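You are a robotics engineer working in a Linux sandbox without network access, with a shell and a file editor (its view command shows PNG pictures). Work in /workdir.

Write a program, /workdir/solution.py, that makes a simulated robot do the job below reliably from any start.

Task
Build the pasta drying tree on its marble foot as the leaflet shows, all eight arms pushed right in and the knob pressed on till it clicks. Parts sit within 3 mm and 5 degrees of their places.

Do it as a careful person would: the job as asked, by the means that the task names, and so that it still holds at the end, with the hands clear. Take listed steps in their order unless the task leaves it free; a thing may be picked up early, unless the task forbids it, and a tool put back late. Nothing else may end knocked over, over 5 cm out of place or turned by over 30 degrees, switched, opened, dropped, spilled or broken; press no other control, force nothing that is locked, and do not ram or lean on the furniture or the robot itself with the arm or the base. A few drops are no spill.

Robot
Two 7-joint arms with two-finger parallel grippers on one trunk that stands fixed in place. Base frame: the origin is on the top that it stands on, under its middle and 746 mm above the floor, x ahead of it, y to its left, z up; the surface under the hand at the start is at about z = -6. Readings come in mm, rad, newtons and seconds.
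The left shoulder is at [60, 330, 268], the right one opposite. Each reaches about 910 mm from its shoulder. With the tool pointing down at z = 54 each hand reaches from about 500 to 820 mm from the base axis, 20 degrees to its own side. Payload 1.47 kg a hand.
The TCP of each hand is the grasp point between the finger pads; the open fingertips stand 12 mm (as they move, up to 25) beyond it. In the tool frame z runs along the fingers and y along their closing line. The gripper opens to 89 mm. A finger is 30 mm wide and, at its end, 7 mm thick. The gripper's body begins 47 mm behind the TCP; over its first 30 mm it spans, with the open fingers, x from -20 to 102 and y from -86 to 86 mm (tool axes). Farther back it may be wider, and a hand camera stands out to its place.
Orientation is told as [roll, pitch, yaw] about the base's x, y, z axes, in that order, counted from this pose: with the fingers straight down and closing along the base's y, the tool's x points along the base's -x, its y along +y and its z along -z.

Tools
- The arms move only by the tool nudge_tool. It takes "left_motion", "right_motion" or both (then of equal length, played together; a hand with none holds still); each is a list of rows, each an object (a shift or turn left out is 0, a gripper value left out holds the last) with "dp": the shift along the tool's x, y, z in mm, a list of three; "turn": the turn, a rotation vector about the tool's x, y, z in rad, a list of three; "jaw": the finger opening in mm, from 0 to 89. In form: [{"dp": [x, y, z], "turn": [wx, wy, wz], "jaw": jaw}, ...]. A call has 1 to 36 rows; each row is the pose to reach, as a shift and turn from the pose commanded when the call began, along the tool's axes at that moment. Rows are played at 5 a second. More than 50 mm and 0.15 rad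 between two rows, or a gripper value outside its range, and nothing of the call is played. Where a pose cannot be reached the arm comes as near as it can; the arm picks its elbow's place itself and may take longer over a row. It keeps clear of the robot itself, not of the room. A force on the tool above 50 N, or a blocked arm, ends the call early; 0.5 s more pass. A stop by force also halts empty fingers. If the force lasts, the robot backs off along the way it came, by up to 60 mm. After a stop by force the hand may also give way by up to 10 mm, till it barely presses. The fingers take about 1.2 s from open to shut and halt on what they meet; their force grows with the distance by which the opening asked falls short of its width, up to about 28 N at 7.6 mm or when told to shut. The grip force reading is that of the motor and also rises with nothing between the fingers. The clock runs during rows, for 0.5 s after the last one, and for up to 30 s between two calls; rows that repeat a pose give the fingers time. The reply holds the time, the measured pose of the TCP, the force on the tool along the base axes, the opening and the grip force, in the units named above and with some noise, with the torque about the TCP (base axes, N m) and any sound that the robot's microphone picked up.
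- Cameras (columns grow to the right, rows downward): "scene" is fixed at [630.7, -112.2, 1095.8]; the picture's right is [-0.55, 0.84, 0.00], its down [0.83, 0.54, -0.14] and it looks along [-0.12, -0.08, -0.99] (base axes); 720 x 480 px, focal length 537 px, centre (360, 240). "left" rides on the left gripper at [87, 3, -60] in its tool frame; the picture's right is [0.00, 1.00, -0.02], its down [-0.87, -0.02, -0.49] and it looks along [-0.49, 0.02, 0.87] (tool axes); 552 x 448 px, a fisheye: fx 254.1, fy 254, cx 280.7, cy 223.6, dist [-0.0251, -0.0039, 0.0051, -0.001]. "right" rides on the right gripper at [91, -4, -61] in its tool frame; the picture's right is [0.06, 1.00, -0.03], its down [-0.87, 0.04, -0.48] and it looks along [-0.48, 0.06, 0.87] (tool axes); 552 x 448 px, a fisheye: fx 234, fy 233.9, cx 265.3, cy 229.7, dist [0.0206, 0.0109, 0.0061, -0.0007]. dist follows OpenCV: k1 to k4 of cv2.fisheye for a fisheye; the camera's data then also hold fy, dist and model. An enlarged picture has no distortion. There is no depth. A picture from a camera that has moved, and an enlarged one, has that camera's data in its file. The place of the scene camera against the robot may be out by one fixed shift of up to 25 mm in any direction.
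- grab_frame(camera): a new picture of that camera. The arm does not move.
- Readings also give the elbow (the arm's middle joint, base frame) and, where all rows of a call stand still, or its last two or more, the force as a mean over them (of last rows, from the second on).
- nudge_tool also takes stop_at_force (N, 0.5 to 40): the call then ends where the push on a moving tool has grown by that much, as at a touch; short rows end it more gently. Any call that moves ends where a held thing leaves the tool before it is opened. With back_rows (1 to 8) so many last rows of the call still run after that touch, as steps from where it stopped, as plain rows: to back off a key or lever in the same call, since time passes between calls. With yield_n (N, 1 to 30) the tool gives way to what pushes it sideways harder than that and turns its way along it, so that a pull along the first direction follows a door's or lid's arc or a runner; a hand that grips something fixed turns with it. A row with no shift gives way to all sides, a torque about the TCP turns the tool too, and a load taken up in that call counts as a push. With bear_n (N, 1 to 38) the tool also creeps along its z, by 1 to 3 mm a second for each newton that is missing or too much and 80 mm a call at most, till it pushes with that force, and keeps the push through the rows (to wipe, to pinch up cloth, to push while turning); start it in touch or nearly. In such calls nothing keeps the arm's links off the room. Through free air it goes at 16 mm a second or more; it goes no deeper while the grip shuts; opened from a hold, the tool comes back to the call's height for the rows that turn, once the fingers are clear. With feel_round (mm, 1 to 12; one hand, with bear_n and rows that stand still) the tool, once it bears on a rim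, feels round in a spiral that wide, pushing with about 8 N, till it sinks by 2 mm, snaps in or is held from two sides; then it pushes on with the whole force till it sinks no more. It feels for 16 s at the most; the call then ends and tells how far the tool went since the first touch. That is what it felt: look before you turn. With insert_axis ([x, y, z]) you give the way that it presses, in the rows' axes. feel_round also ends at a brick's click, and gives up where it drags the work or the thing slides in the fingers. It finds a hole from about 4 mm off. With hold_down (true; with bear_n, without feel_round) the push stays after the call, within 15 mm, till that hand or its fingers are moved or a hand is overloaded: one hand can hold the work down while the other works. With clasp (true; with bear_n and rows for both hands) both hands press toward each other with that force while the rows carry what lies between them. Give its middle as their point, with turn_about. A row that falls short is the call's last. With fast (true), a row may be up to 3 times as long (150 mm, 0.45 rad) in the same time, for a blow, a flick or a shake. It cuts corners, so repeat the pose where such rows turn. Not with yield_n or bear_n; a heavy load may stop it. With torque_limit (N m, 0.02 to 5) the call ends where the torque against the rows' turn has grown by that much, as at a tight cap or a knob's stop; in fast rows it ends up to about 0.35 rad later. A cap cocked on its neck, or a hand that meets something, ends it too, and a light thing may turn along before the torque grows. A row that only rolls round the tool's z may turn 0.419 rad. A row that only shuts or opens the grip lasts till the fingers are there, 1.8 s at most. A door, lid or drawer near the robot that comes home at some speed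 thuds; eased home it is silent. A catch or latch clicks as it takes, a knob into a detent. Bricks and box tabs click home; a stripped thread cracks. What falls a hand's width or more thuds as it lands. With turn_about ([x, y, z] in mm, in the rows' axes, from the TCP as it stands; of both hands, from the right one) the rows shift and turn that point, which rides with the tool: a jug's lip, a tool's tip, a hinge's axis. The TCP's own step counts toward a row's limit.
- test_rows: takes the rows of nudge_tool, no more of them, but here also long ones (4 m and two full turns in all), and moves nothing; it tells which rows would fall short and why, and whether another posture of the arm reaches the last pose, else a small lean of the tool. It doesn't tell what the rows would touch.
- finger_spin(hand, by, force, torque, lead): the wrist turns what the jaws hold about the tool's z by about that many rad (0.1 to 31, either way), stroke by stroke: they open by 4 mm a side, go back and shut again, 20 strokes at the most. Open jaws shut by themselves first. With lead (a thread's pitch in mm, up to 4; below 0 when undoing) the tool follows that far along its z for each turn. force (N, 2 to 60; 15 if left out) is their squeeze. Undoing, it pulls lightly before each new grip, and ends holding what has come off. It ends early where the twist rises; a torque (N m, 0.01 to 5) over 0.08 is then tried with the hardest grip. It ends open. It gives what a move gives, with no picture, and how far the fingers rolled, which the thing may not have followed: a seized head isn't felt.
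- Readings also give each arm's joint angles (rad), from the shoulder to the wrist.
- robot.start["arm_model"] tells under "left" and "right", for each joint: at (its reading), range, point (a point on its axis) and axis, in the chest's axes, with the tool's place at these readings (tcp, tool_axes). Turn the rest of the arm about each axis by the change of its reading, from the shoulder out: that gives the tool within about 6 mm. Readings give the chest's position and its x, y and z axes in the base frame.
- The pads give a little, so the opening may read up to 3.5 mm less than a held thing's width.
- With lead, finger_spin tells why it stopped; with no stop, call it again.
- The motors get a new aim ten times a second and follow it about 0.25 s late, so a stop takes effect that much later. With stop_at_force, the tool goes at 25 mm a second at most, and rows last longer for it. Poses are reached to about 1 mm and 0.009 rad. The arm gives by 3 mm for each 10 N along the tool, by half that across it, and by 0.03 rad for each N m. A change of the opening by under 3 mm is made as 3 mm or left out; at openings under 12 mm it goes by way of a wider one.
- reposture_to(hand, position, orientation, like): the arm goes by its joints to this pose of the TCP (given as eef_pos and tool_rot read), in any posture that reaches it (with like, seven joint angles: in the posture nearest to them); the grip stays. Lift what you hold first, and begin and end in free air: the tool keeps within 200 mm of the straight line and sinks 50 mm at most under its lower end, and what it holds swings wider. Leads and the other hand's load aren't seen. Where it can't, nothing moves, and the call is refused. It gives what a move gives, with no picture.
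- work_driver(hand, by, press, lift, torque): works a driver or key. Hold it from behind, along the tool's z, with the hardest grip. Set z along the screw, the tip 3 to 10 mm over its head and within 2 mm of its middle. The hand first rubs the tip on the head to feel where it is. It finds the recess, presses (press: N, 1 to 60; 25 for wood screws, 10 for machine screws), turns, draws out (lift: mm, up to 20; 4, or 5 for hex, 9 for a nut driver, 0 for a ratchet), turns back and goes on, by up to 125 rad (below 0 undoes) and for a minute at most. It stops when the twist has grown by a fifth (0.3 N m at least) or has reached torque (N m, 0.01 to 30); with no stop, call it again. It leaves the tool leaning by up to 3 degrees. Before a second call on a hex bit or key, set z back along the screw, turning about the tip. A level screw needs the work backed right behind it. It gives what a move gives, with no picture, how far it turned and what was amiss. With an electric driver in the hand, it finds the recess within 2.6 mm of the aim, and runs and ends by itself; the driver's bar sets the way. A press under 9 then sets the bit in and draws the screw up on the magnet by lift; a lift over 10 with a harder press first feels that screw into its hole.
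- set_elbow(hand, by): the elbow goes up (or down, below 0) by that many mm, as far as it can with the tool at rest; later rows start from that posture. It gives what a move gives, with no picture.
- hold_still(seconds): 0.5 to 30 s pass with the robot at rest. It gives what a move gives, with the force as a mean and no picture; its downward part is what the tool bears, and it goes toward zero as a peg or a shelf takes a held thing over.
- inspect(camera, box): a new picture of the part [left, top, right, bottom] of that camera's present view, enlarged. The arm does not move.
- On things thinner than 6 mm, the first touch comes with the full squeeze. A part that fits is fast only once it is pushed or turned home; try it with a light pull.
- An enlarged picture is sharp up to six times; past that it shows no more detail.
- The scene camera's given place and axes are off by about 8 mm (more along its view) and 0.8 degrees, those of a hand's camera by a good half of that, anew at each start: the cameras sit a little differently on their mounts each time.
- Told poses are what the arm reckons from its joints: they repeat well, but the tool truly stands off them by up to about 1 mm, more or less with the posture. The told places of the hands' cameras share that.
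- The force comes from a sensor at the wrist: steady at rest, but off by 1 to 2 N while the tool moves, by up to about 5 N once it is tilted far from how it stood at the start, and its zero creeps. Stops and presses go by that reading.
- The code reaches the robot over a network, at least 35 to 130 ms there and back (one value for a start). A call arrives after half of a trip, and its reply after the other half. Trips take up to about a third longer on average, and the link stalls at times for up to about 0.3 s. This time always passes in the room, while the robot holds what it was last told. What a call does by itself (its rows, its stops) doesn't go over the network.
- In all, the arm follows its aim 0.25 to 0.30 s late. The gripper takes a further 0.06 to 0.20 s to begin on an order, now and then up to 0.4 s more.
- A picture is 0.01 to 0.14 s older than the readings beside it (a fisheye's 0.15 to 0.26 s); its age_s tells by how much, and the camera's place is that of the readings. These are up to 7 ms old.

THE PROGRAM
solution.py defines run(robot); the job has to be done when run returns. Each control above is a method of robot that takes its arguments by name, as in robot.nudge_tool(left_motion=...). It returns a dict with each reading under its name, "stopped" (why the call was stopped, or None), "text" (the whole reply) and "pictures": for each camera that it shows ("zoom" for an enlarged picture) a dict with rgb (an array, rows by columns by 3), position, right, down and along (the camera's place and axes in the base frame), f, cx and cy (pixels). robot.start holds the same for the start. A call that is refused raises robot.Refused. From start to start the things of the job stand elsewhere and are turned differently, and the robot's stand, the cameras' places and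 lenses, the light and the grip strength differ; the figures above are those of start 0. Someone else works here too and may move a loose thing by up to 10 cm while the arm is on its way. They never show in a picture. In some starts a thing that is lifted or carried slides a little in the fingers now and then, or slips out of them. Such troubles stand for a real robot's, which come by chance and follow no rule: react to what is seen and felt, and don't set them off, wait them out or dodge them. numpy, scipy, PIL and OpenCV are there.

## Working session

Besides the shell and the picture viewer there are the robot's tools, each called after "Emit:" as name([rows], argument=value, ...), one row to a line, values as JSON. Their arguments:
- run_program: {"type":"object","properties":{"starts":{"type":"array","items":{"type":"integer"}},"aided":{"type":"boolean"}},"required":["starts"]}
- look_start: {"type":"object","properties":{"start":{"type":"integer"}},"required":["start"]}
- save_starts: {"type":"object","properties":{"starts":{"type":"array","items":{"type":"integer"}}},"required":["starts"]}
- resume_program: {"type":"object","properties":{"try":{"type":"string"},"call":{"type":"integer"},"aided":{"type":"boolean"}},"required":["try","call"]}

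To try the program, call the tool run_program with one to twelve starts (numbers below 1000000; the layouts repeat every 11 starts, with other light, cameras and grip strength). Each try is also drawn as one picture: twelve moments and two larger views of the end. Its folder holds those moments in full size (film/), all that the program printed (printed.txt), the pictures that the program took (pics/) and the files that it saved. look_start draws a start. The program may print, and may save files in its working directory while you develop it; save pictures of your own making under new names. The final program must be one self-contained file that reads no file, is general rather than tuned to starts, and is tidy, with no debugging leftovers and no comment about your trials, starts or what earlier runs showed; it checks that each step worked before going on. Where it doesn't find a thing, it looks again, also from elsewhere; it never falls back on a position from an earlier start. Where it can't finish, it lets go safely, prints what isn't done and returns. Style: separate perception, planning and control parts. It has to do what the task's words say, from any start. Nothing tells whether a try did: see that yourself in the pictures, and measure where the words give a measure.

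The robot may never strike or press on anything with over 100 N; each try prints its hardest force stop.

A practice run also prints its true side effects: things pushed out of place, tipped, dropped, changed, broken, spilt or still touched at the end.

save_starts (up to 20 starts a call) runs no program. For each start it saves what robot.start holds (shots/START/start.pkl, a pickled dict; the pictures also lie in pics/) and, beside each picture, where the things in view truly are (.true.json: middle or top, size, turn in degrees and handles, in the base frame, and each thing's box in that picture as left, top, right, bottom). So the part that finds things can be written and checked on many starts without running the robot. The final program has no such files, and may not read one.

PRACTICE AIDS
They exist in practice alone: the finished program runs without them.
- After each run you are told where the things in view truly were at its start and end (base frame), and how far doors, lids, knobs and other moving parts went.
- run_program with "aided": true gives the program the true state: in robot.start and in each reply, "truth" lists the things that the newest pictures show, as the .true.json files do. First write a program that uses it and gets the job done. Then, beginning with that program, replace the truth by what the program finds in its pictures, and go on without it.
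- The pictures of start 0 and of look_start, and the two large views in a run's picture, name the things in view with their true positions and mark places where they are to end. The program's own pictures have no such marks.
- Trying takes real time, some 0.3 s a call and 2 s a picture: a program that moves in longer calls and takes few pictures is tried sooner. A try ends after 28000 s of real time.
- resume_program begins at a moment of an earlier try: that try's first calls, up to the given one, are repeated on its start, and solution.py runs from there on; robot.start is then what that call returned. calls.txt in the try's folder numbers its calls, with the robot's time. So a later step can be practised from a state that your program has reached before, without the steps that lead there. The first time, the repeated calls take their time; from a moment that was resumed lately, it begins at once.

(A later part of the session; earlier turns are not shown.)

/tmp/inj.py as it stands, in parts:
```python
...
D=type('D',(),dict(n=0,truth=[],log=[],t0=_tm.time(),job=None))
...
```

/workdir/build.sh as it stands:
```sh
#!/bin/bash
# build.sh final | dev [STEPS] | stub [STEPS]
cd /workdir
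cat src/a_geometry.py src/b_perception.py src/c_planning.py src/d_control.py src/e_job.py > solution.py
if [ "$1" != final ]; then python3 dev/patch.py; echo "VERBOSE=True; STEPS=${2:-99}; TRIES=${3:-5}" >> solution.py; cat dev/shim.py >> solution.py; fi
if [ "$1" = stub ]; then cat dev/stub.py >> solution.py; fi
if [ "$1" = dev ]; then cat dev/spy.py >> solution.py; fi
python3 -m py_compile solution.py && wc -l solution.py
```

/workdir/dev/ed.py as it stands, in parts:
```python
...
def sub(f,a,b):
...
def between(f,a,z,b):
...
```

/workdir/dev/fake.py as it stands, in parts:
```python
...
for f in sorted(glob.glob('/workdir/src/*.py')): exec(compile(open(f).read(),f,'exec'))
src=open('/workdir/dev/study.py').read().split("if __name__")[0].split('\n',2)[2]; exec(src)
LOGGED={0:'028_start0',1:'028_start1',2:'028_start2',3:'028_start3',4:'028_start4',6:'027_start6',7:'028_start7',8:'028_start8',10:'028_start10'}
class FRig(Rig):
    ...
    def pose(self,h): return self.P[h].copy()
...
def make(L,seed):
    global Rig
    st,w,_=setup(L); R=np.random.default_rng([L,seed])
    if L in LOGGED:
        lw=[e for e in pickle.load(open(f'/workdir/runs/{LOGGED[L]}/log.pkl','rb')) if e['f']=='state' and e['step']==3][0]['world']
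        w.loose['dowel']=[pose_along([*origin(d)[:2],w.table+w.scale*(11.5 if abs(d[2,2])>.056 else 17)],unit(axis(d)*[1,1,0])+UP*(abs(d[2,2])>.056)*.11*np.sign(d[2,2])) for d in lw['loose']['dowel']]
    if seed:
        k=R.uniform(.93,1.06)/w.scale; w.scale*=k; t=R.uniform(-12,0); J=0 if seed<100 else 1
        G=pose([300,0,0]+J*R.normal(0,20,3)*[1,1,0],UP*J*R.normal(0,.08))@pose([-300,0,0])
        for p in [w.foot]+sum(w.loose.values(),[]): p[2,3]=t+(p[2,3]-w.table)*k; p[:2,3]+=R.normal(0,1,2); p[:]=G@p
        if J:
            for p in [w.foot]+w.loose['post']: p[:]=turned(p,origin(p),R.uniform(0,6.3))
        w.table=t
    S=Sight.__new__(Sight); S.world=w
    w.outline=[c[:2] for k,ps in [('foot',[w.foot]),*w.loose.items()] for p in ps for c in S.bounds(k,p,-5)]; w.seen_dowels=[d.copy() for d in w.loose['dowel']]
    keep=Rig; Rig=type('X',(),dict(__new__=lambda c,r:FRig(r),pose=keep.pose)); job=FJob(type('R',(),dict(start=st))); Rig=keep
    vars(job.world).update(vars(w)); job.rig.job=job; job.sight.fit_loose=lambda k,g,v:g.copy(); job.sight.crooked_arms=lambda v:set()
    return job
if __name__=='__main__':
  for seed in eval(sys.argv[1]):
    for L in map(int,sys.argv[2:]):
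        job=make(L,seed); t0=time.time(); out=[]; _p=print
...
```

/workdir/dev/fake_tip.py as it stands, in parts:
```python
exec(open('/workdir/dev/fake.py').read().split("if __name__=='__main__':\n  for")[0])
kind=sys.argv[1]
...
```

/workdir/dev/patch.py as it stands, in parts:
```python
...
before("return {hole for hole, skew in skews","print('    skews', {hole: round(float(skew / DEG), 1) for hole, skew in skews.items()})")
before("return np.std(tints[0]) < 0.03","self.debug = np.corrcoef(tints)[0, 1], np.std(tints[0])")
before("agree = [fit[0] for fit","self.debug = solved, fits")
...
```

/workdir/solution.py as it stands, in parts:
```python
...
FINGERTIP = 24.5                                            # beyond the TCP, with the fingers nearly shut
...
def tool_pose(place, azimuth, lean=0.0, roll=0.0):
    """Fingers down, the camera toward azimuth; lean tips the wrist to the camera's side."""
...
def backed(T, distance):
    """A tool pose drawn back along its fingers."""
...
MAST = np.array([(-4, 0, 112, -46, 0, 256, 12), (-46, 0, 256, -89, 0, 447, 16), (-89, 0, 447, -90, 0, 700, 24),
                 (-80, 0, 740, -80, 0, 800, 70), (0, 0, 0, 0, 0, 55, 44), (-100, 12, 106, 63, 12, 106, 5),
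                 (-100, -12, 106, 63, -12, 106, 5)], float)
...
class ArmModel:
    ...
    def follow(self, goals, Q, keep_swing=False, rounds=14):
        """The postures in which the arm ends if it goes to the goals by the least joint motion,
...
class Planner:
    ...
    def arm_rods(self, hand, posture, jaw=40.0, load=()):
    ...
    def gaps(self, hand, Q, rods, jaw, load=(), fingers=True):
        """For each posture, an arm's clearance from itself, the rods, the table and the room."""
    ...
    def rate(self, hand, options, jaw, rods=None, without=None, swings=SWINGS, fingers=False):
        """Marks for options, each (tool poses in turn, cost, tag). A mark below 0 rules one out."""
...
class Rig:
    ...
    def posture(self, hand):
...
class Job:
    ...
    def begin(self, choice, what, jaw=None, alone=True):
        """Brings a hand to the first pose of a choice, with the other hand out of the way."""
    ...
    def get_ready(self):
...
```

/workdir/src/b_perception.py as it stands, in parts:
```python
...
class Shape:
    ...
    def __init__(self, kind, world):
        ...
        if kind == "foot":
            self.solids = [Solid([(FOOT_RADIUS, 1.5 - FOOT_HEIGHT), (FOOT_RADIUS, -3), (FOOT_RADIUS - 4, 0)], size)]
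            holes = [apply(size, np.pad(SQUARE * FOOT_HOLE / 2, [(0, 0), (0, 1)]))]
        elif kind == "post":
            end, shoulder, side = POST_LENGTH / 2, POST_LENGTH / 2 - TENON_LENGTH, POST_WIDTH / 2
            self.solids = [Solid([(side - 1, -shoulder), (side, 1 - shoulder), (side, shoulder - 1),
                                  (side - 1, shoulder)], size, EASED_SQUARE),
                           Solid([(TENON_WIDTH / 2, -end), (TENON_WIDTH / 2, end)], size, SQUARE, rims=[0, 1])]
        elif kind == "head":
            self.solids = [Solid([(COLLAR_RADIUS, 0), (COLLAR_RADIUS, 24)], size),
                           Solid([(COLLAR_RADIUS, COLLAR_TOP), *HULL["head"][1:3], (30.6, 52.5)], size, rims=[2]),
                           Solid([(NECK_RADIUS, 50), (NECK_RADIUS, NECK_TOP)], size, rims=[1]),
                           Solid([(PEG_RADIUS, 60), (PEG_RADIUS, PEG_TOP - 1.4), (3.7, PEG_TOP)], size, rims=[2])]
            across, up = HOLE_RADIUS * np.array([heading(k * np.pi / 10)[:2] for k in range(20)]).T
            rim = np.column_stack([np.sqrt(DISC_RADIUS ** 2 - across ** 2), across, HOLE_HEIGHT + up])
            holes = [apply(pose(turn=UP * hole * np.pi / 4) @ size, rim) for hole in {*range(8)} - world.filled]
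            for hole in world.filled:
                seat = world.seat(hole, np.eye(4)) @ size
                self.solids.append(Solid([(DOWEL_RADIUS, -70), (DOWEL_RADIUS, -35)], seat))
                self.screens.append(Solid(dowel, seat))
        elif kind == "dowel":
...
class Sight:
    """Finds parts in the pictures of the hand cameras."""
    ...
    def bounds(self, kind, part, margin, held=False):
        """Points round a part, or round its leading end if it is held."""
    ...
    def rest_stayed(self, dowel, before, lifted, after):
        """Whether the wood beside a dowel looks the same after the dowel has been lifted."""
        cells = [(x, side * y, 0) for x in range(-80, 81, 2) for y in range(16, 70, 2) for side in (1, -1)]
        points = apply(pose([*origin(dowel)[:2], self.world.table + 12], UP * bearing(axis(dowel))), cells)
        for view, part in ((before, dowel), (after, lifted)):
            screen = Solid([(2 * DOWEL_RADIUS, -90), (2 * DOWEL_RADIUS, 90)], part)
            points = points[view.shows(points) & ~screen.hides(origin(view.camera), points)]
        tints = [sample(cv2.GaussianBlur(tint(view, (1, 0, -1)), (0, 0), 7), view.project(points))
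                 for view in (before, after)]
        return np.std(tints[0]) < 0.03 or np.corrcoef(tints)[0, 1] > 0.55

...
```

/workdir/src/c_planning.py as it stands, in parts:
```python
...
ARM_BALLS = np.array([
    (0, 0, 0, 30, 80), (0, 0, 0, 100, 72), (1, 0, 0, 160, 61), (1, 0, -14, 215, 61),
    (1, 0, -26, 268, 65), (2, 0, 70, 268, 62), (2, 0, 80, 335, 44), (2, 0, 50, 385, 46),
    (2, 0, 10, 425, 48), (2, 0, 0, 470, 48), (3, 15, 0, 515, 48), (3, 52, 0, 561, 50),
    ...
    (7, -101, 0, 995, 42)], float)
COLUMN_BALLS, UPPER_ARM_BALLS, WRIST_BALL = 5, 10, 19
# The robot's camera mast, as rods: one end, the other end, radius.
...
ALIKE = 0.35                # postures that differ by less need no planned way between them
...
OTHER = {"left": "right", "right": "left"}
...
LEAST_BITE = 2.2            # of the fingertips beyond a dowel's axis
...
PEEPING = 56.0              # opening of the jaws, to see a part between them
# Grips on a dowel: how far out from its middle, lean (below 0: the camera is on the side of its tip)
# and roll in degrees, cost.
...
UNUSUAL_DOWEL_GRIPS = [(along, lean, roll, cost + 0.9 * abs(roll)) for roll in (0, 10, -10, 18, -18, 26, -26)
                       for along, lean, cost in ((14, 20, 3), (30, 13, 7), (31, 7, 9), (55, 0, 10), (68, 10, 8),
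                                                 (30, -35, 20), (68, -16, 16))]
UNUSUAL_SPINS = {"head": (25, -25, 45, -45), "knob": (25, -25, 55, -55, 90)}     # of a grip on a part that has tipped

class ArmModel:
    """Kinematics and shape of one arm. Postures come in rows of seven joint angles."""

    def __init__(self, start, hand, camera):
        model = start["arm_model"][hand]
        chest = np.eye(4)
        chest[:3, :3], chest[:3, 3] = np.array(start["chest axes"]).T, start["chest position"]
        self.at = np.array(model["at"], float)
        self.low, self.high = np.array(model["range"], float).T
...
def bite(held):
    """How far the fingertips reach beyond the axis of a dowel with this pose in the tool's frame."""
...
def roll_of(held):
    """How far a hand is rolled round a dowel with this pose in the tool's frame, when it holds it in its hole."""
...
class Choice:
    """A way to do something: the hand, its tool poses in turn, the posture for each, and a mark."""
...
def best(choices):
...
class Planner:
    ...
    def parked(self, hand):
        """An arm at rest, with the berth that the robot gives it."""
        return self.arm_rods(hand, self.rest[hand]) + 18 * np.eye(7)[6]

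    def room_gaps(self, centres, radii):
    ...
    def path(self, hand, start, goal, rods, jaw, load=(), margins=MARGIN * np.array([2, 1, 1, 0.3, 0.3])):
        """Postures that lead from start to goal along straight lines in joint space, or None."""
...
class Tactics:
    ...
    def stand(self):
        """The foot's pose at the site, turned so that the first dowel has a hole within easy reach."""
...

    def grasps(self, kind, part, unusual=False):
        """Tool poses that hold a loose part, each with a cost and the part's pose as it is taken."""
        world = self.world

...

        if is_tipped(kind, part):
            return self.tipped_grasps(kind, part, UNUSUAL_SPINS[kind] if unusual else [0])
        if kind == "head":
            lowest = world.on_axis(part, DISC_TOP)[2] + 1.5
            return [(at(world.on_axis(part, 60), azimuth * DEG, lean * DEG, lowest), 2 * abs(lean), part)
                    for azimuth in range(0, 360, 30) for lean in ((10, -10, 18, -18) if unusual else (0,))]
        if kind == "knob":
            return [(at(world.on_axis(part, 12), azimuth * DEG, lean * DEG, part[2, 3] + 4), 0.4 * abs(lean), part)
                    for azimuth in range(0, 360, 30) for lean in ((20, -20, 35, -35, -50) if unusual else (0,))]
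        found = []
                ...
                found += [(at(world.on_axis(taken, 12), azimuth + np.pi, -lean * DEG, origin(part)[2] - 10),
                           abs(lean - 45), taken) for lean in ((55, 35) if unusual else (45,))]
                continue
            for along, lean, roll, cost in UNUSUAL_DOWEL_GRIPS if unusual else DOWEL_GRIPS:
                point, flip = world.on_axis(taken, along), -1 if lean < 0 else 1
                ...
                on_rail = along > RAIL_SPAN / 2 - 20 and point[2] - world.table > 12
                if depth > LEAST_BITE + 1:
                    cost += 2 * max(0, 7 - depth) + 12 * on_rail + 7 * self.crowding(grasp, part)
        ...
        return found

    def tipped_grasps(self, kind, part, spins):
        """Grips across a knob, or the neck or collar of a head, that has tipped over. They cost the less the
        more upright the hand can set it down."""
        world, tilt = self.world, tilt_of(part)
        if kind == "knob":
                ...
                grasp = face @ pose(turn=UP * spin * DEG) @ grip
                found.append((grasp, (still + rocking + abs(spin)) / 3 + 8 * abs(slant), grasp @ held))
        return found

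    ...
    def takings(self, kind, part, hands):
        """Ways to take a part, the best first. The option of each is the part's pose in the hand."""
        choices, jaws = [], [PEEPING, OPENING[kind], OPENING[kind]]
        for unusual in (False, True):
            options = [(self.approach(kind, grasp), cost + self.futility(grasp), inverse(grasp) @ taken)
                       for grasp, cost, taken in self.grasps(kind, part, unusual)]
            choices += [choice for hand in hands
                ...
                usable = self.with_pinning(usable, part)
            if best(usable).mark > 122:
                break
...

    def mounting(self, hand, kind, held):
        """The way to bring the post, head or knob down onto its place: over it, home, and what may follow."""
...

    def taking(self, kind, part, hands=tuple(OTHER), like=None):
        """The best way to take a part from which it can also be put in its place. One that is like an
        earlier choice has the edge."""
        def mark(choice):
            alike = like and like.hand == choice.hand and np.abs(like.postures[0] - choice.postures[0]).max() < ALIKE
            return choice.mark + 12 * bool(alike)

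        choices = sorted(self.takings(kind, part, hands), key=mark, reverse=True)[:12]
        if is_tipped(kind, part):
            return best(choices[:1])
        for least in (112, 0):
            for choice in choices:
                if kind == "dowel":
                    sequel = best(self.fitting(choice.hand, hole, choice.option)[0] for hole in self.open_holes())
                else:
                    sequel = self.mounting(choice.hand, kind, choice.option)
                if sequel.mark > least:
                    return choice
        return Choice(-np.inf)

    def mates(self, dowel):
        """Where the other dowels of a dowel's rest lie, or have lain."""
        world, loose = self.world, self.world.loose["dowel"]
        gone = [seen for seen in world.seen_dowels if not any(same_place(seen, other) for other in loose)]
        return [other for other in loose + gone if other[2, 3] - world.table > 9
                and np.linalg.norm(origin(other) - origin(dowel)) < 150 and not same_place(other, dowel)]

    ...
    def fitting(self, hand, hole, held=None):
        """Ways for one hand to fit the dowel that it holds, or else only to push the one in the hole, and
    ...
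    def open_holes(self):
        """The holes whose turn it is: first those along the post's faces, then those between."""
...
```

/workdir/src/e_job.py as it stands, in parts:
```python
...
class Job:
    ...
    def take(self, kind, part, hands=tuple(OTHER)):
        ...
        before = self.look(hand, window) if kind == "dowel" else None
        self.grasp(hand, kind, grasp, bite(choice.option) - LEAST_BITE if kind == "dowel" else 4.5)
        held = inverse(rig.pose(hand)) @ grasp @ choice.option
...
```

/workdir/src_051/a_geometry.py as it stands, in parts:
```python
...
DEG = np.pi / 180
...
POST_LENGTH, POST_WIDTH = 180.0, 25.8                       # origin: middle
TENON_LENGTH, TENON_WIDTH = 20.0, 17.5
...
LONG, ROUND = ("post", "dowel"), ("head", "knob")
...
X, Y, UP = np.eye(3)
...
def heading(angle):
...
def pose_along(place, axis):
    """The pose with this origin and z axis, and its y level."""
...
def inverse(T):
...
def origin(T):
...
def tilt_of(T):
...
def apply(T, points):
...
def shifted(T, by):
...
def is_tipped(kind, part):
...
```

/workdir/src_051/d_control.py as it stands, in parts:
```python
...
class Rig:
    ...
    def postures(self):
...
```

```bash
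cd /workdir && cat > /tmp/e.py <<'EOF'
import sys
sys.path.insert(0,'dev'); from ed import *
sub('b','np.std(tints[0]) < 0.03 or np.corrcoef(tints)[0, 1] > 0.55','np.std(tints[0]) < 0.05 or np.corrcoef(tints)[0, 1] > 0.5')
sub('dev/patch.py','np.std(tints[0]) < 0.03"','np.std(tints[0]) < 0.05"')
EOF
python3 /tmp/e.py; tail -n +70 dev/fake.py; cat > dev/reachmap.py <<'EOF'
"""python3 dev/reachmap.py LAYOUT KIND [yaw]: where a part can be taken"""
import sys
exec(open('/workdir/dev/fake.py').read().split("if __name__")[0].split("\nfor seed in")[0]) if False else None
_s=open('/workdir/dev/fake.py').read(); _s=_s[:_s.index("    return job\n")+15]; exec(_s)
L,kind=int(sys.argv[1]),sys.argv[2]; yaw=float(sys.argv[3])*DEG if len(sys.argv)>3 else 0
job=make(L,1); w=job.world; T=job.tactics
home=w.loose[kind][0].copy(); w.stand=T.stand(); w.foot=w.stand; w.post_stands=True; w.loose['post']=[]
if kind!='head': w.head=w.foot@pose(UP*140*w.scale); w.loose['head']=[]
print(L,kind,origin(home).round(),origin(w.foot).round(),round(w.scale,2))
for dx in range(-100,101,20):
    row=''
    for dy in range(100,-101,-20):
        p=shifted(home,[dx,dy,0]); o=origin(p)*[1,1,0]; r={'head':43,'knob':15}[kind]
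        if np.hypot(dx,dy)>105: row+='    '; continue
        if min(np.linalg.norm(o-a.base) for a in job.arms.values())<63+r or np.linalg.norm(o)<44+r or np.linalg.norm((o-origin(w.foot))[:2])<85+r: row+='   #'; continue
        w.loose[kind]=[p]; c=T.taking(kind,p)
        row+='   -' if c.mark<0 else ' %s%2d'%(c.hand[0],max(0,c.mark-60))
    print('%4d'%(home[0,3]+dx),row,flush=True)
EOF
export OMP_NUM_THREADS=1 OPENBLAS_NUM_THREADS=1; (for L in 3 4 8; do python3 dev/reachmap.py $L head; done > /tmp/m1.txt 2>&1 & for L in 3 4 8 9 10 0; do python3 dev/reachmap.py $L knob; done > /tmp/m2.txt 2>&1; wait); cat /tmp/m1.txt /tmp/m2.txt
```

```text
    return job
if __name__=='__main__':
  for seed in eval(sys.argv[1]):
    for L in map(int,sys.argv[2:]):
        job=make(L,seed); t0=time.time(); out=[]; _p=print
        print=lambda *a: out.append(name+':'+str(a[0])[9:50]) if 'Setback' in str(a[0]) else None
        pd=job.put_down; job.put_down=lambda:(pd(),out.append("put %s"%origin(job.world.loose["knob"][0])[:2].round()))
        turns=[]; tt=job.turn_tree; job.turn_tree=lambda a:(a and turns.append(round(a/DEG)+(.5 if job.load else 0)),tt(a))
        for name,step in job.steps()+[('leave',job.leave)]:
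            if name.startswith('finding'): continue
            if not job.attempt(step): out.append('GAVE UP'); pickle.dump((vars(job.world),job.rig.reading,job.load and vars(job.load)),open(f'/tmp/fail_{L}_{seed}.pkl','wb')); break
        print=_p
        print('L',L,'seed',seed,'s%.2f'%job.world.scale,'hops',job.rig.hops,'legs',max(job.rig.legs),'worst',job.rig.worst,'turns',turns,'t',int(time.time()-t0),[f'{k}x{len(list(g))}' for k,g in itertools.groupby(out)],flush=True)
3 head [  48. -146.   -7.] [233.  39.  18.] 0.96
 -52                  r36 r27 r22                
 -32          r39 r41 r33 r24 r18 r11 r 4        
 -12        # r14 r18 r28 r21 r15 r 8 r 0 r 0    
   7        #   # l22 r25 r17 r 7 r 5 r 0   -    
  27    #   # l33 r22 l41 r12 l 6 r 0   -   -   #
  47    #   # l39 l34 l37 l26 l12 r 0   -   #   #
  67    # l46 l48 l54 l42 l28 l13   -   -   #   #
  87      l62 l65 l63 l50 l32 r19 r11   -   -    
 107      l76 l72 l67 l55 l39 l24 r16 r 8   -    
 127          l79 l74 l58 l44 l33 r23 r15        
 147                  l61 l55 l42                
4 head [  32. -130.   -7.] [251.  61.  21.] 1.06
 -68                  r43 r36 r28                
 -48            # r40 r41 r34 r26 r17 r12        
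 -28        #   # r43 r39 r31 r22 r16 r10 r 2    
  -8        #   # r18 l20 r19 r13 r13 r 7 r 0    
  11    #   #   # l28 r24 r24 r15 r 0 r 4 r 0   -
  31    #   #   # l38 l25 l25 r11 r 2 r 0   -   #
  51    #   #   # l34 l39 l34 l18 r 0   -   -   #
  71      l52 l50 l53 l52 l42 l27   -   -   -    
  91      l66 l65 l67 l60 l47 l31 r19 r11   -    
 111          l78 l70 l67 l52 l37 r24 r16        
 131                  l71 l58 l42                
8 head [  85. -129.   -4.] [230.  32.  21.] 0.95
 -15                  r38 r33 r25                
   4            # r44 r37 r28 r19 r12 r14        
  24        #   # r44 r36 r33 r19 r11 r 4 r 0    
  44        #   # r44 r36 l32 r16 r11 r 5 r 0    
  64    #   # r51 l47 l51 l41 r26 r 0 r 6   -   #
  84  l51 l61 l59 l63 l58 l46 r32 r14 r 1   -   #
 104  l62 l69 l74 l69 l65 l51 r35 r27 r14 r 7   -
 124      l79 l79 l74 l70 l58 l42 r29 r22 r13    
 144        # l79 l79 l76 l58 l50 l40 l27 r18    
 164            # l79 l79 l71 l59 l49 l42        
 184                  l79 l78 l74                
3 knob [-41. 200.  -7.] [233.  39.  18.] 0.96
-141                  l29   -   -                
-121            - l30 l33 l36 l44 l45 l35        
-101      l25 l36 r45 r45 l33 l42 l50 l50 l51    
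 -81        - l33 l42 r48 r45 l50 l49 l46 l52    
 -61  l27 l31 l24 l36 l45 l47 l51 l49 l48 l44 l56
 -41    - l26 l20 l36 l44 l50 l48 l55 l50 l51 l49
 -21    - l24 l23 l33 l41 l45 l44 l50 l48 l43 l46
  -1        -   -   - l37 l42 l44 l52 l54 r42    
  18        #   -   - l35 r38 l45 r48 l56 r47    
  38            #   - l30 l43 l44 l51 l52        
  58                  l25 l39 l47                
4 knob [ -3. 190.  -7.] [251.  61.  21.] 1.06
-103                  l32 l33 l32                
 -83            - l27 l31 r38 l45 l46   -        
 -63        - l31 l40 l48 r44 l45 l47 l48 l53    
 -43        - l23 l39 l45 l45 r52 l50 l49 l52    
 -23    -   - l 9 l39 l42 l44 r48 l54 l47 l50 l49
  -3    #   -   - l38 l39 l46 l47 l51 l46 l45 l47
  16    #   #   - l34 l39 l43 l45 r57 l49 l44 l49
  36        #   - l24 l36 l40 l47 l53 l49 r51    
  56        #   -   - l35 l43 l48 l57 l55 r59    
  76            -   - l28 l42 l50 l59 l62        
  96                  l37 l45 l50                
8 knob [196. 219.  -4.] [230.  32.  21.] 0.95
  95                  l21 l35 l40                
 115            # r23 l31 l40 l45 r53 l54        
 135        - r30 r30 l40 r46 r57 r57 l53 r59    
 155      r38 r47 r47 r54 r57 r59 r58 r60 r62    
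 175  r51 r57 r57 r53 r57 r65 r63 r63 r62 r63 r64
 195  r57 r57 r61 r66 r67 r67 r70 r65 r67 r69   #
 215  r62 r66 r66 r69 r71 r63 r68 r65 r71 r71   #
 235      r70 r70 r69 r72 r74 r67 l71 r71 r71    
 255      r62 r72 r72 r73 r76 r73 l71 r71 r71    
 275          r72 r76 r76 r76 r76 r62 l68        
 295                  r79 r79 r79                
9 knob [112.  37.  -8.] [298. -42.  19.] 1.04
  11                    #   #   #                
  31          r55 r48 r50   #   #   #   #        
  51      r62 r59 r55 r53 r49   #   #   # r42    
  71      r70 r63 r64 r58 r52 r41 l38 l38 l43    
  91  r70 r70 r69 r71 r63 r53 l49 l48 l42 l53 l67
 111  r70 r62 r75 r66 r71 r65 r59 r59 l59 l67 l71
 131  r71 r69 r79 r78 l66 r63 r71 r65 l62 l62 l71
 151      r78 r79 r79 r79 r79 r71 r68 l75 l79    
 171      r79 r79 r79 r79 r79 r77 r75 l73 l67    
 191          r79 r79 r79 r75 r63 r71 l71        
 211                  r79 r65 r71                
10 knob [ 113. -166.   -3.] [ 348. -127.   22.] 0.95
  13                  l56 r51 r43                
  33          l51 l54 l60 l52 r46 r41 r25        
  53      l53 l62 l58 l67 l54 r43 r42 r27   -    
  73      l63 l67 l65 l70 l53 r48 r43 r29   -    
  93  l71 l63 l62 l67 l70 l61 l55 r45 r32   -   #
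 113  r62 l71 l69 l70 l70 l65 l57 l48 r38 r21   -
 133  l74 l79 l79 r71 r69 r61 l57 l57 l48 l38 l29
 153      l79 l79 l71 r71 r65 r57 l58 l51 l45    
 173      l79 l79 l79 l67 r69 r62 l62 l60 l55    
 193          l79 l79 l79 l69 l62 l62 l58        
 213                  l77 l78 l73                
0 knob [126. -45.  -5.] [ 358. -193.   22.] 1.05
  25                    #   # l43                
  45            #   #   # r44 l50 l49 l59        
  65      r48 r42 r42 r44 r49 l59 l63 l63 l63    
  85      r55 r52 r52 r52 l55 l67 l68   - l70    
 105  r70 r59 r57 l57 l57 l64 l71   -   - l71 l70
 125  l71 r71 l71 r71 l71 l71 r66   -   - r71 l70
 145  r77 r74 r66 r64 r71 r72 r69 r60   -   - r71
 165      r79 r78 r76 r74 r73 r72 r63 r54   -    
 185      r79 r79 r77 r75 r73 r72 r66 r59 r53    
 205          r79 r78 r76 r74 r73 r72 r63        
 225                  r77 r75 r74                
```

```bash
cd /workdir && cat > /tmp/e.py <<'EOF'
import sys
sys.path.insert(0,'dev'); from ed import *
between('c','# Grips on a dowel: how far out','class ArmModel','''# Grips come in three grades: usual, unusual, and for cramped places.
# On a dowel: how far out from its middle, lean (below 0: the camera is on the side of its tip) and roll
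# in degrees, cost.
DOWEL_GRIPS = [
    [(18, 20, 0, 0), (30, 20, 0, 4), (18, 27, 0, 5), (6, 27, 0, 8), (45, 5, 0, 5)],
    [(along, lean, roll, cost + 0.9 * abs(roll)) for roll in (0, 10, -10, 18, -18, 26, -26)
     for along, lean, cost in ((14, 20, 3), (30, 13, 7), (31, 7, 9), (55, 0, 10), (68, 10, 8), (30, -35, 20),
                               (68, -16, 16))],
    [(72, lean, roll, 20 + 0.9 * abs(roll)) for roll in (0, 15, -15, 30, -30) for lean in (24, -33, -50)]]
LEANS = {"post": [[45], [55, 35], []], "head": [[0], [10, -10, 18, -18]], "knob": [[0], [20, -20, 35, -35, -50]]}
SPINS = {"head": [[0], [25, -25, 45, -45], []], "knob": [[0], [25, -25, 55, -55, 90], []]}  # on a part that has tipped


''')
sub('c','def grasps(self, kind, part, unusual=False):','def grasps(self, kind, part, grade=0):')
sub('c','''            return self.tipped_grasps(kind, part, UNUSUAL_SPINS[kind] if unusual else [0])
''','''            return self.corner_grasps(kind, part, SPINS[kind][grade])
        if kind in ROUND and grade == 2:
            return self.corner_grasps(kind, part, range(-90, 90, 15))
''')
sub('c','for lean in ((10, -10, 18, -18) if unusual else (0,))]','for lean in LEANS[kind][grade]]')
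sub('c','for lean in ((20, -20, 35, -35, -50) if unusual else (0,))]','for lean in LEANS[kind][grade]]')
sub('c','for lean in ((55, 35) if unusual else (45,))]','for lean in LEANS[kind][grade]]')
sub('c','in UNUSUAL_DOWEL_GRIPS if unusual else DOWEL_GRIPS:','in DOWEL_GRIPS[grade]:')
sub('c','''    def tipped_grasps(self, kind, part, spins):
        """Grips across a knob, or the neck or collar of a head, that has tipped over. They cost the less the
        more upright the hand can set it down."""
''','''    def corner_grasps(self, kind, part, spins):
        """Grips with the corners of the fingertips across a knob, or the neck or collar of a head, however it
        lies. They cost the less the more upright the hand can set it down."""
''')
sub('c','''                found.append((grasp, (still + rocking + abs(spin)) / 3 + 8 * abs(slant), grasp @ held))
''','''                cost = (still + rocking + abs(spin) * is_tipped(kind, part)) / 3 + 8 * abs(slant)
                found.append((grasp, cost, grasp @ held))
''')
sub('c','for unusual in (False, True):','for grade, enough in enumerate((122, 85, 0)):')
sub('c','self.grasps(kind, part, unusual)]','self.grasps(kind, part, grade)]')
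sub('c','if best(usable).mark > 122:','if best(usable).mark > enough:')
between('c','    def taking(self, kind, part','    def mates(self','''    def taking(self, kind, part, hands=tuple(OTHER), like=None):
        """The best way to take a part from which it can also be put in its place; failing that, with a poor mark,
        the best way to get hold of it. One that is like an earlier choice has the edge."""
        def mark(choice):
            alike = like and like.hand == choice.hand and np.abs(like.postures[0] - choice.postures[0]).max() < ALIKE
            return choice.mark + 12 * bool(alike)

        choices = sorted(self.takings(kind, part, hands), key=mark, reverse=True)
        first, passable = best(choices[:1]), []
        if is_tipped(kind, part):
            return first
        for rank, choice in enumerate(choices):
            if [other.hand for other in choices[:rank]].count(choice.hand) < 12:
                sequel = self.sequel(choice.hand, kind, choice.option)
                if sequel.mark > 112 and (rank < 12 or not passable):
                    return choice
                passable += [choice] * int(sequel.mark > 0)
        return passable[0] if passable else replace(first, mark=min(first.mark, 1))

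    def sequel(self, hand, kind, held):
        if kind == "dowel":
            return best(self.fitting(hand, hole, held)[0] for hole in self.open_holes())
        return self.mounting(hand, kind, held)

''')
EOF
python3 /tmp/e.py; sed -n 30,46p src/c_planning.py; cat dev/ed.py; export OMP_NUM_THREADS=1 OPENBLAS_NUM_THREADS=1; (for L in 4; do python3 dev/reachmap.py $L head; done > /tmp/m1.txt 2>&1 & for L in 4 0; do python3 dev/reachmap.py $L knob; done > /tmp/m2.txt 2>&1; wait); cat /tmp/m1.txt /tmp/m2.txt
```

```text
OPENING = {"post": 55.0, "head": 50.0, "dowel": 18.0, "knob": 50.0}     # of the jaws, to take a part
LEAST_BITE = 2.2            # of the fingertips beyond a dowel's axis
ROLL_STEP, MOST_ROLL = 6 * DEG, 33 * DEG        # of a hand round the axis of a dowel in its hole
ROLL_CREEP = 0.15           # share of a grip's roll by which the shutting fingers roll the dowel against it
TURN_LAG = 5 * DEG          # by which the tree lags behind the hand that turns it
LOW_LEANS = (-50 * DEG, 22 * DEG)       # how far a hand can lean with its fingertips at the table
PEEPING = 56.0              # opening of the jaws, to see a part between them
# Grips come in three grades: usual, unusual, and for cramped places.
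# On a dowel: how far out from its middle, lean (below 0: the camera is on the side of its tip) and roll
# in degrees, cost.
DOWEL_GRIPS = [
    [(18, 20, 0, 0), (30, 20, 0, 4), (18, 27, 0, 5), (6, 27, 0, 8), (45, 5, 0, 5)],
    [(along, lean, roll, cost + 0.9 * abs(roll)) for roll in (0, 10, -10, 18, -18, 26, -26)
     for along, lean, cost in ((14, 20, 3), (30, 13, 7), (31, 7, 9), (55, 0, 10), (68, 10, 8), (30, -35, 20),
                               (68, -16, 16))],
    [(72, lean, roll, 20 + 0.9 * abs(roll)) for roll in (0, 15, -15, 30, -30) for lean in (24, -33, -50)]]
LEANS = {"post": [[45], [55, 35], []], "head": [[0], [10, -10, 18, -18]], "knob": [[0], [20, -20, 35, -35, -50]]}
F=dict(a='/workdir/src/a_geometry.py',b='/workdir/src/b_perception.py',c='/workdir/src/c_planning.py',d='/workdir/src/d_control.py',e='/workdir/src/e_job.py')
def sub(f,a,b):
    f=F.get(f,f); s=open(f).read(); assert s.count(a)==1,(f,s.count(a),a); open(f,'w').write(s.replace(a,b))
def between(f,a,z,b):
    f=F.get(f,f); s=open(f).read(); assert s.count(a)==1,(f,s.count(a),a); i=s.index(a); j=s.index(z,i+len(a)) if z else len(s); open(f,'w').write(s[:i]+b+s[j:])
4 head [  32. -130.   -7.] [251.  61.  21.] 1.06
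 -68                  r43 r36 r28                
 -48            # r40 r41 r34 r26 r64 r59        
 -28        #   # r43 r39 r31 l65 r68 r60 r57    
  -8        #   # l49 l54 l61 r67 r67 r62 r52    
  11    #   #   # l28 l57 l66 r69 r62 r60 r50 r41
  31    #   #   # l38 l25 l25 r68 r63 r56 r45   #
  51    #   #   # l34 l39 l34 r64 r63 r51 r50   #
  71      l52 l50 l53 l52 l42 l27 r57 r55 r45    
  91      l66 l65 l67 l60 l47 l31 r64 r55 r49    
 111          l78 l70 l67 l52 l37 r67 r59        
 131                  l71 l58 l42                
4 knob [ -3. 190.  -7.] [251.  61.  21.] 1.06
-103                  l32 l33 l32                
 -83            - l27 l31 r38 l45 l46 l54        
 -63        - l31 l40 l48 r44 l45 l47 l48 l53    
 -43        - l43 l39 l45 l45 r52 l50 l49 l52    
 -23    -   - l38 l39 l42 l44 r48 l54 l47 l50 l49
  -3    #   -   - l38 l39 l46 l47 l51 l46 l45 l47
  16    #   #   - l34 l39 l43 l45 r57 l49 l44 l49
  36        #   - l34 l36 l40 l47 l53 l49 r51    
  56        #   - l33 l35 l43 l48 l57 l55 r59    
  76            -   - l28 l42 l50 l59 l62        
  96                  l37 l45 l50                
0 knob [126. -45.  -5.] [ 358. -193.   22.] 1.05
  25                    #   # l43                
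  45            #   #   # r44 l50 l49 l59        
  65      r48 r42 r42 r44 r49 l59 l63 l63 l63    
  85      r55 r52 r52 r52 l55 l67 l68 l 0 l70    
 105  r70 r59 r57 l57 l57 l64 l71 l 0 l 0 l71 l70
 125  l71 r71 l71 r71 l71 l71 r66 l 0 l 0 r71 l70
 145  r77 r74 r66 r64 r71 r72 r69 r60 l 0 l 0 r71
 165      r79 r78 r76 r74 r73 r72 r63 r54 l 0    
 185      r79 r79 r77 r75 r73 r72 r66 r59 r53    
 205          r79 r78 r76 r74 r73 r72 r63        
 225                  r77 r75 r74                
```

```bash
cd /workdir && cat > /tmp/e.py <<'EOF'
import sys
sys.path.insert(0,'dev'); from ed import *
between('c','        choices = sorted(self.takings(kind, part, hands), key=mark, reverse=True)','    def mates(self','''        choices = sorted((choice for hand in hands
                          for choice in sorted(self.takings(kind, part, [hand]), key=mark, reverse=True)[:12]),
                         key=mark, reverse=True)
        first = best(choices[:1])
        if is_tipped(kind, part):
            return first
        for least, shortlist in ((112, choices[:12]), (0, choices)):
            for choice in shortlist:
                if kind == "dowel":
                    sequel = best(self.fitting(choice.hand, hole, choice.option)[0] for hole in self.open_holes())
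                else:
                    sequel = self.mounting(choice.hand, kind, choice.option)
                if sequel.mark > least:
                    return choice
        return replace(first, mark=min(first.mark, 1))

''')
sub('c','''        elif kind == "head":
            top = world.foot @ pose(UP * (POST_LENGTH - 2 * TENON_LENGTH) * s)
''','''        elif kind == "head":
            if tilt_of(held) < 157 * DEG:
                return Choice(-np.inf)
            top = world.foot @ pose(UP * (POST_LENGTH - 2 * TENON_LENGTH) * s)
''')
EOF
python3 /tmp/e.py; cat > dev/reachdowel.py <<'EOF'
"""python3 dev/reachdowel.py LAYOUT: dowels that have rolled against the bases and the mast"""
import sys
_s=open('/workdir/dev/fake.py').read(); _s=_s[:_s.index("    return job\n")+15]; exec(_s)
L=int(sys.argv[1]); job=make(L,1); w=job.world; T=job.tactics
w.stand=T.stand(); w.foot=w.stand; w.post_stands=True; w.loose['post']=[]
w.head=w.foot@pose(UP*140*w.scale); w.loose['head']=[]; w.filled=set(range(7)); S=Sight.__new__(Sight); S.world=w; keep=list(w.outline)
print(L,origin(w.foot).round(),round(w.scale,2))
for name,c,rs in (('left',job.arms['left'].base,(70,95)),('right',job.arms['right'].base,(70,95)),('mast',np.zeros(3),(52,)),('foot',origin(w.foot)*[1,1,0],(85*w.scale+6,))):
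  for r in rs:
    row=''
    for a in (range(-120,121,30) if name!='foot' else range(-180,180,40)):
        p=pose_along(c+r*heading(a*DEG)+UP*(w.table+5.4),heading((a+90)*DEG)); w.loose['dowel']=[p]; w.outline=keep+[k[:2] for k in S.bounds('dowel',p,-5)]
        ch=best(T.takings('dowel',p,OTHER))
        row+='       -      ' if ch.mark<0 else ' %s%3d(%2d,%3d,%3d)'%(ch.hand[0],ch.mark,apply(inverse(ch.option),UP*18)[2],np.degrees(np.arcsin(-ch.poses[2][2,0])),roll_of(ch.option)/DEG)
    print('%5s %3d'%(name,r),row,flush=True)
EOF
export OMP_NUM_THREADS=1 OPENBLAS_NUM_THREADS=1; (for L in 2 0; do python3 dev/reachdowel.py $L; done > /tmp/m1.txt 2>&1 & for L in 4 7; do python3 dev/reachdowel.py $L; done > /tmp/m2.txt 2>&1; wait); cat /tmp/m1.txt /tmp/m2.txt
```

```text
2 [366. -99.  25.] 1.05
 left  70        -             -             -             -             -             -             -             -             -      
 left  95        -             -             -             -             -             -             -             -             -      
right  70        -             -             -             -             -             -             -             -             -      
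right  95        -             -             -             -             -             -             -             -             -      
 mast  52  l 94(71,  9,  0)       -             -             -             -             -             -             -       r 94(71, 10,  0)
 foot  94        -             -             -       r 94(71,  9,  0)       -             -             -             -             -      
0 [ 358. -193.   22.] 1.05
 left  70        -             -             -             -             -             -             -             -             -      
 left  95        -             -             -             -             -             -             -             -             -      
right  70        -             -             -             -             -             -             -             -             -      
right  95        -             -             -             -             -             -             -             -             -      
 mast  52  l 94(71,  9,  0)       -             -             -       l 89(71, 10,  0)       -             -             -       r 94(71, 10,  0)
 foot  94        -             -             -             -             -             -       r 90(71, 10,  0)       -             -      
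4 [251.  61.  21.] 1.06
 left  70        -             -             -             -             -             -             -             -             -      
 left  95        -             -             -             -             -             -             -             -             -      
right  70        -             -             -             -             -             -             -             -             -      
right  95        -             -             -             -             -             -             -             -             -      
 mast  52  l 94(72,  9,  0)       -             -             -       l 88(72, 10,  0)       -             -             -             -      
 foot  95  r102(47,  4,  0)       -             -             -             -             -             -             -             -      
7 [429. -68.  16.] 1.03
 left  70        -             -             -             -             -             -             -             -             -      
 left  95        -             -             -             -             -             -             -             -             -      
right  70        -             -             -             -             -             -             -             -             -      
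right  95        -             -             -             -             -             -             -             -             -      
 mast  52  l 94(70,  9,  0)       -             -             -       r 91(70,  9,  0)       -             -             -       r 94(70, 10,  0)
 foot  93        -             -             -             -             -             -       l 94(70,  9,  0)       -             -      
```

```bash
cd /workdir && cat > /tmp/e.py <<'EOF'
import sys
sys.path.insert(0,'dev'); from ed import *
sub('c','''    [(72, lean, roll, 20 + 0.9 * abs(roll)) for roll in (0, 15, -15, 30, -30) for lean in (24, -33, -50)]]''',
'''    [(along, lean, 0, 15) for along in (53, 20) for lean in (22, -22, -36, -50, -60)]]''')
sub('c','if depth > LEAST_BITE + 1:','if depth > LEAST_BITE + 1 or grade == 2:')
sub('e','bite(choice.option) - LEAST_BITE if kind','max(bite(choice.option) - LEAST_BITE, 1.2) if kind')
EOF
python3 /tmp/e.py; export OMP_NUM_THREADS=1 OPENBLAS_NUM_THREADS=1; (for L in 2; do python3 dev/reachdowel.py $L; done > /tmp/m1.txt 2>&1 & for L in 4; do python3 dev/reachdowel.py $L; done > /tmp/m2.txt 2>&1; wait); cat /tmp/m1.txt /tmp/m2.txt; grep -h "REFUSED" -A1 runs/0*/printed.txt | grep Setback | cut -c1-200 | sort | uniq -c | sort -rn | head; grep -ho "\['[^]]*itself[^]]*\]" runs/0*/printed.txt | sort | uniq -c | sort -rn | head
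```

```text
2 [366. -99.  25.] 1.05
 left  70        -             -             -             -             -             -             -             -             -      
 left  95  l 80(62,-35,  0) l 81(62,-35,  0)       -       l 75(62,-36,  0) l 75(62,-36,  0) l 75(62,-36,  0) l 75(62,-36,  0) l 75(62,-36,  0)       -      
right  70        -             -             -             -             -             -             -             -             -      
right  95  r 81(62,-35,  0) r 81(62,-35,  0)       -             -             -       r 81(62,-35,  0) r 81(62,-36,  0)       -             -      
 mast  52  l 94(71,  9,  0)       -       l 88(62,-35,  0) r 83(58,-21,  0)       -             -       l 77(58,-21,  0) l 87(62,-36,  0) r 94(71, 10,  0)
 foot  94        -             -             -       r 94(71,  9,  0)       -       r 79(58, 22,  0)       -             -             -      
4 [251.  61.  21.] 1.06
 left  70        -             -             -             -             -             -             -             -             -      
 left  95        -             -       l 83(63,-35,  0) l 83(63,-35,  0) l 83(63,-35,  0) l 83(63,-35,  0) l 80(63,-36,  0) l 80(63,-36,  0) l 80(63,-35,  0)
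right  70        -             -             -             -             -             -             -             -             -      
right  95        -             -       r 83(63,-35,  0) r 83(63,-35,  0)       -       r 83(63,-35,  0) r 70(63,-35,  0) r 79(63,-36,  0)       -      
 mast  52  l 94(72,  9,  0)       -       r 75(58,-22,  0)       -       l 88(72, 10,  0)       -       l 80(58,-21,  0)       -             -      
 foot  95  r102(47,  4,  0)       -             -             -             -             -             -             -             -      
```

```bash
cd /workdir && ./build.sh dev 1 && cat >> solution.py <<'EOF'
VERBOSE=False
def run(robot):
    job=D.job=Job(robot); rig=job.rig; pl=job.planner; w=job.world
    w.outline=[(0,-400),(0,450),(500,400),(500,-300)]
    job.get_ready()
    for hand,target,az,lean,tang,z in [('left','left',-30,-45,0,15),('left','left',-30,-45,0,60),('left','left',-30,-45,0,120),('left','left',-50,-36,1,5),('left','left',-50,-50,1,5),('left','left',-50,-50,-1,5),('right','left',-70,-45,0,15),('right','left',-70,-45,0,100),('right','left',-50,-40,1,5),('right','left',-60,0,2,15),('left','left',-30,0,2,15)]:
        b=job.arms[target].base; out=heading(az*DEG)
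        azi=az*DEG+(np.pi if tang==0 else 0 if tang==2 else tang*np.pi/2)
        def tool(r):
            return backed(tool_pose(b+r*out+UP*z-(abs(tang)==1)*53*heading(azi),azi,lean*DEG),FINGERTIP)
        start=shifted(tool(180),UP*max(0,110-z))
        c=best(pl.rate(hand,[([start,tool(150)],0,None)],18))
        try: job.begin(c,'x',jaw=18)
        except Setback as e: print(hand,target,az,lean,tang,z,e); continue
        rs=np.arange(170,40,-4.)
        r=robot.test_rows(**{hand+'_motion':[rig.row(hand,tool(x)) for x in rs]})
        Q=[rig.posture(hand)]
        for x in rs: Q.append(job.arms[hand].follow(tool(x)[None],Q[-1][None])[0][0])
        g=pl.gaps(hand,np.array(Q[1:]),np.vstack([MAST,pl.arm_rods(OTHER[hand],rig.posture(OTHER[hand]))]),18,fingers=False)[:,:2].min(1)
        print(hand,target,az,lean,tang,z,'\n   ',r['text'][:330].replace('\n',' | '),'\n    model row:gap',' '.join('%d(r%d):%d'%(k+1,rs[k],g[k]) for k in range(12,len(rs),4)))
EOF
```

```text
2488 solution.py
```

Emit:
run_program(starts=[2], aided=true)

```text
start 2: the program ran to its end; ended at 53 s after 30 calls; force stops 0; side effects: none; picture: runs/052_start2/film.png
truly, at the start (base frame, mm): marble foot middle [366.0, -98.0, 6.0], turned 26.0 degrees; square post middle [376.0, 114.0, 6.0], turned 41.0 degrees; round head middle [484.0, -317.0, 30.0], turned 143.0 degrees; dowel arm middle [678.0, -294.0, 10.0], turned -135.0 degrees; dowel arm middle [664.0, -272.0, 10.0], turned -135.0 degrees; dowel arm middle [623.0, -239.0, 10.0], turned -135.0 degrees; dowel arm middle [595.0, -211.0, 10.0], turned -135.0 degrees; dowel arm middle [224.0, 126.0, 10.0], turned -139.0 degrees; dowel arm middle [198.0, 156.0, 10.0], turned -139.0 degrees; dowel arm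 middle [172.0, 186.0, 10.0], turned -139.0 degrees; dowel arm middle [138.0, 232.0, 6.0], turned -145.0 degrees; green knob middle [182.0, -158.0, 8.0], turned 26.0 degrees; dowel rest middle [636.0, -253.0, 2.0], turned 135.0 degrees; leaflet middle [335.0, -579.0, 124.0], turned 128.0 degrees; dowel rest middle [185.0, 171.0, 2.0], turned 131.0 degrees
truly, at the end (base frame, mm): marble foot middle [366.0, -98.0, 6.0], turned 26.0 degrees; square post middle [376.0, 114.0, 6.0], turned 41.0 degrees; round head middle [484.0, -317.0, 30.0], turned 143.0 degrees; dowel arm middle [678.0, -294.0, 10.0], turned -135.0 degrees; dowel arm middle [664.0, -272.0, 10.0], turned -135.0 degrees; dowel arm middle [623.0, -239.0, 10.0], turned -135.0 degrees; dowel arm middle [595.0, -211.0, 10.0], turned -135.0 degrees; dowel arm middle [224.0, 126.0, 10.0], turned -139.0 degrees; dowel arm middle [198.0, 156.0, 10.0], turned -139.0 degrees; dowel arm middle [172.0, 186.0, 10.0], turned -139.0 degrees; dowel arm middle [138.0, 232.0, 6.0], turned -145.0 degrees; green knob middle [182.0, -158.0, 8.0], turned 26.0 degrees; dowel rest middle [185.0, 171.0, 2.0], turned 131.0 degrees
left left -30 -45 0 15 no hand can x
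left left -30 -45 0 60 no hand can x
left left -30 -45 0 120 
    left hand would fall short: row 25, 26, 27, 28, 29, 30, 31, 32, 33 (row 25: the arm would meet the robot's body; short by 7.0 mm and 0.0 rad; no clear posture reaches the last pose from here) 
    model row:gap 13(r122):15 17(r106):0 21(r90):-13 25(r74):-27 29(r58):-41 33(r42):-53
left left -50 -36 1 5 
    left hand would fall short: row 27, 28, 29, 30, 31, 32, 33 (row 27: the arm would meet the robot's body; short by 4.0 mm and 0.0 rad; no clear posture reaches the last pose from here) 
    model row:gap 13(r122):30 17(r106):18 21(r90):3 25(r74):-10 29(r58):-24 33(r42):-36
left left -50 -50 1 5 no hand can x
left left -50 -50 -1 5 no hand can x
right left -70 -45 0 15 
    right hand would fall short: row 26, 27, 28, 29, 30, 31, 32, 33 (row 26: the arm would meet the robot's body; short by 7.0 mm and 0.0 rad; no clear posture reaches the last pose from here) 
    model row:gap 13(r122):31 17(r106):24 21(r90):9 25(r74):-6 29(r58):-22 33(r42):-38
right left -70 -45 0 100 no hand can x
right left -50 -40 1 5 
    right hand would fall short: row 1, 2, 3, 4, 5, 29, 30, 31, 32, 33 (row 1: the arm would meet the robot's body; short by 45.0 mm and 0.0 rad; no clear posture reaches the last pose from here) 
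    model row:gap 13(r122):10 17(r106):5 21(r90):3 25(r74):0 29(r58):-13 33(r42):-24
right left -60 0 2 15 no hand can x
left left -30 0 2 15 no hand can x
```

```bash
cd /workdir && cat > /tmp/e.py <<'EOF'
import sys
sys.path.insert(0,'dev'); from ed import *
sub('c','''    (0, 0, 0, 30, 80), (0, 0, 0, 100, 72), (1, 0, 0, 160, 61), (1, 0, -14, 215, 61),
''','''    (0, 0, 0, 5, 60), (0, 0, 0, 55, 56), (0, 0, 0, 105, 56), (1, 0, 0, 160, 58), (1, 0, -14, 215, 61),
''')
sub('c','COLUMN_BALLS, UPPER_ARM_BALLS, WRIST_BALL = 5, 10, 19','BASE_BALLS, COLUMN_BALLS, UPPER_ARM_BALLS, WRIST_BALL = 3, 6, 11, 20')
sub('c','''        return self.arm_rods(hand, self.rest[hand]) + 18 * np.eye(7)[6]
''','''        rods = self.arm_rods(hand, self.rest[hand])
        rods[BASE_BALLS:, 6] += 18
        return rods
''')
EOF
python3 /tmp/e.py; export OMP_NUM_THREADS=1 OPENBLAS_NUM_THREADS=1; (for L in 2; do python3 dev/reachdowel.py $L; done > /tmp/m1.txt 2>&1 & for L in 4; do python3 dev/reachdowel.py $L; python3 dev/reachmap.py $L knob; done > /tmp/m2.txt 2>&1; wait); cat /tmp/m1.txt /tmp/m2.txt
```

```text
2 [366. -99.  25.] 1.05
 left  70        -             -             -             -             -             -             -             -             -      
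 left  95  l 80(62,-35,  0) l 81(62,-35,  0)       -       l 78(62,-36,  0) l 78(62,-36,  0) l 78(62,-36,  0) l 78(62,-36,  0) l 78(62,-36,  0)       -      
right  70        -             -             -             -             -             -             -             -             -      
right  95  r 82(62,-35,  0) r 83(62,-35,  0)       -             -             -       r 83(62,-35,  0) r 81(62,-36,  0)       -             -      
 mast  52  l 94(71,  9,  0)       -       l 88(62,-35,  0) r 83(58,-21,  0)       -             -       l 77(58,-21,  0) l 87(62,-36,  0) r 94(71, 10,  0)
 foot  94        -             -             -       r 94(71,  9,  0)       -       r 79(58, 22,  0)       -             -             -      
4 [251.  61.  21.] 1.06
 left  70        -             -             -             -             -             -             -             -             -      
 left  95        -             -       l 83(63,-35,  0) l 83(63,-35,  0) l 83(63,-35,  0) l 83(63,-35,  0) l 80(63,-36,  0) l 83(63,-36,  0) l 82(63,-35,  0)
right  70        -             -             -             -             -             -             -             -             -      
right  95        -             -       r 83(63,-35,  0) r 83(63,-35,  0)       -       r 83(63,-35,  0) r 70(63,-35,  0) r 80(63,-36,  0)       -      
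 mast  52  l 94(72,  9,  0)       -       r 75(58,-22,  0)       -       l 88(72, 10,  0)       -       l 80(58,-21,  0)       -             -      
 foot  95  r102(47,  4,  0)       -             -             -             -             -             -             -             -      
4 knob [ -3. 190.  -7.] [251.  61.  21.] 1.06
-103                  l32 l33 l32                
 -83          l40 l28 r41 r38 l45 r57 l54        
 -63        - l31 r43 l48 r44 l45 r61 l48 l53    
 -43      l41 r38 l39 r47 l45 r52 l50 l49 l52    
 -23    - l27 l42 l39 l42 r52 r48 l54 l47 l50 l49
  -3    #   - l43 l38 l39 l46 l47 l51 l46 l45 l47
  16    #   #   - l34 l39 l43 l45 r57 l49 l44 l49
  36        #   - l38 l37 l40 l47 l53 l49 r51    
  56        #   - l34 l35 l43 l48 l57 l55 r59    
  76            - l43 l29 l42 l50 l59 l62        
  96                  l37 l45 l50                
```

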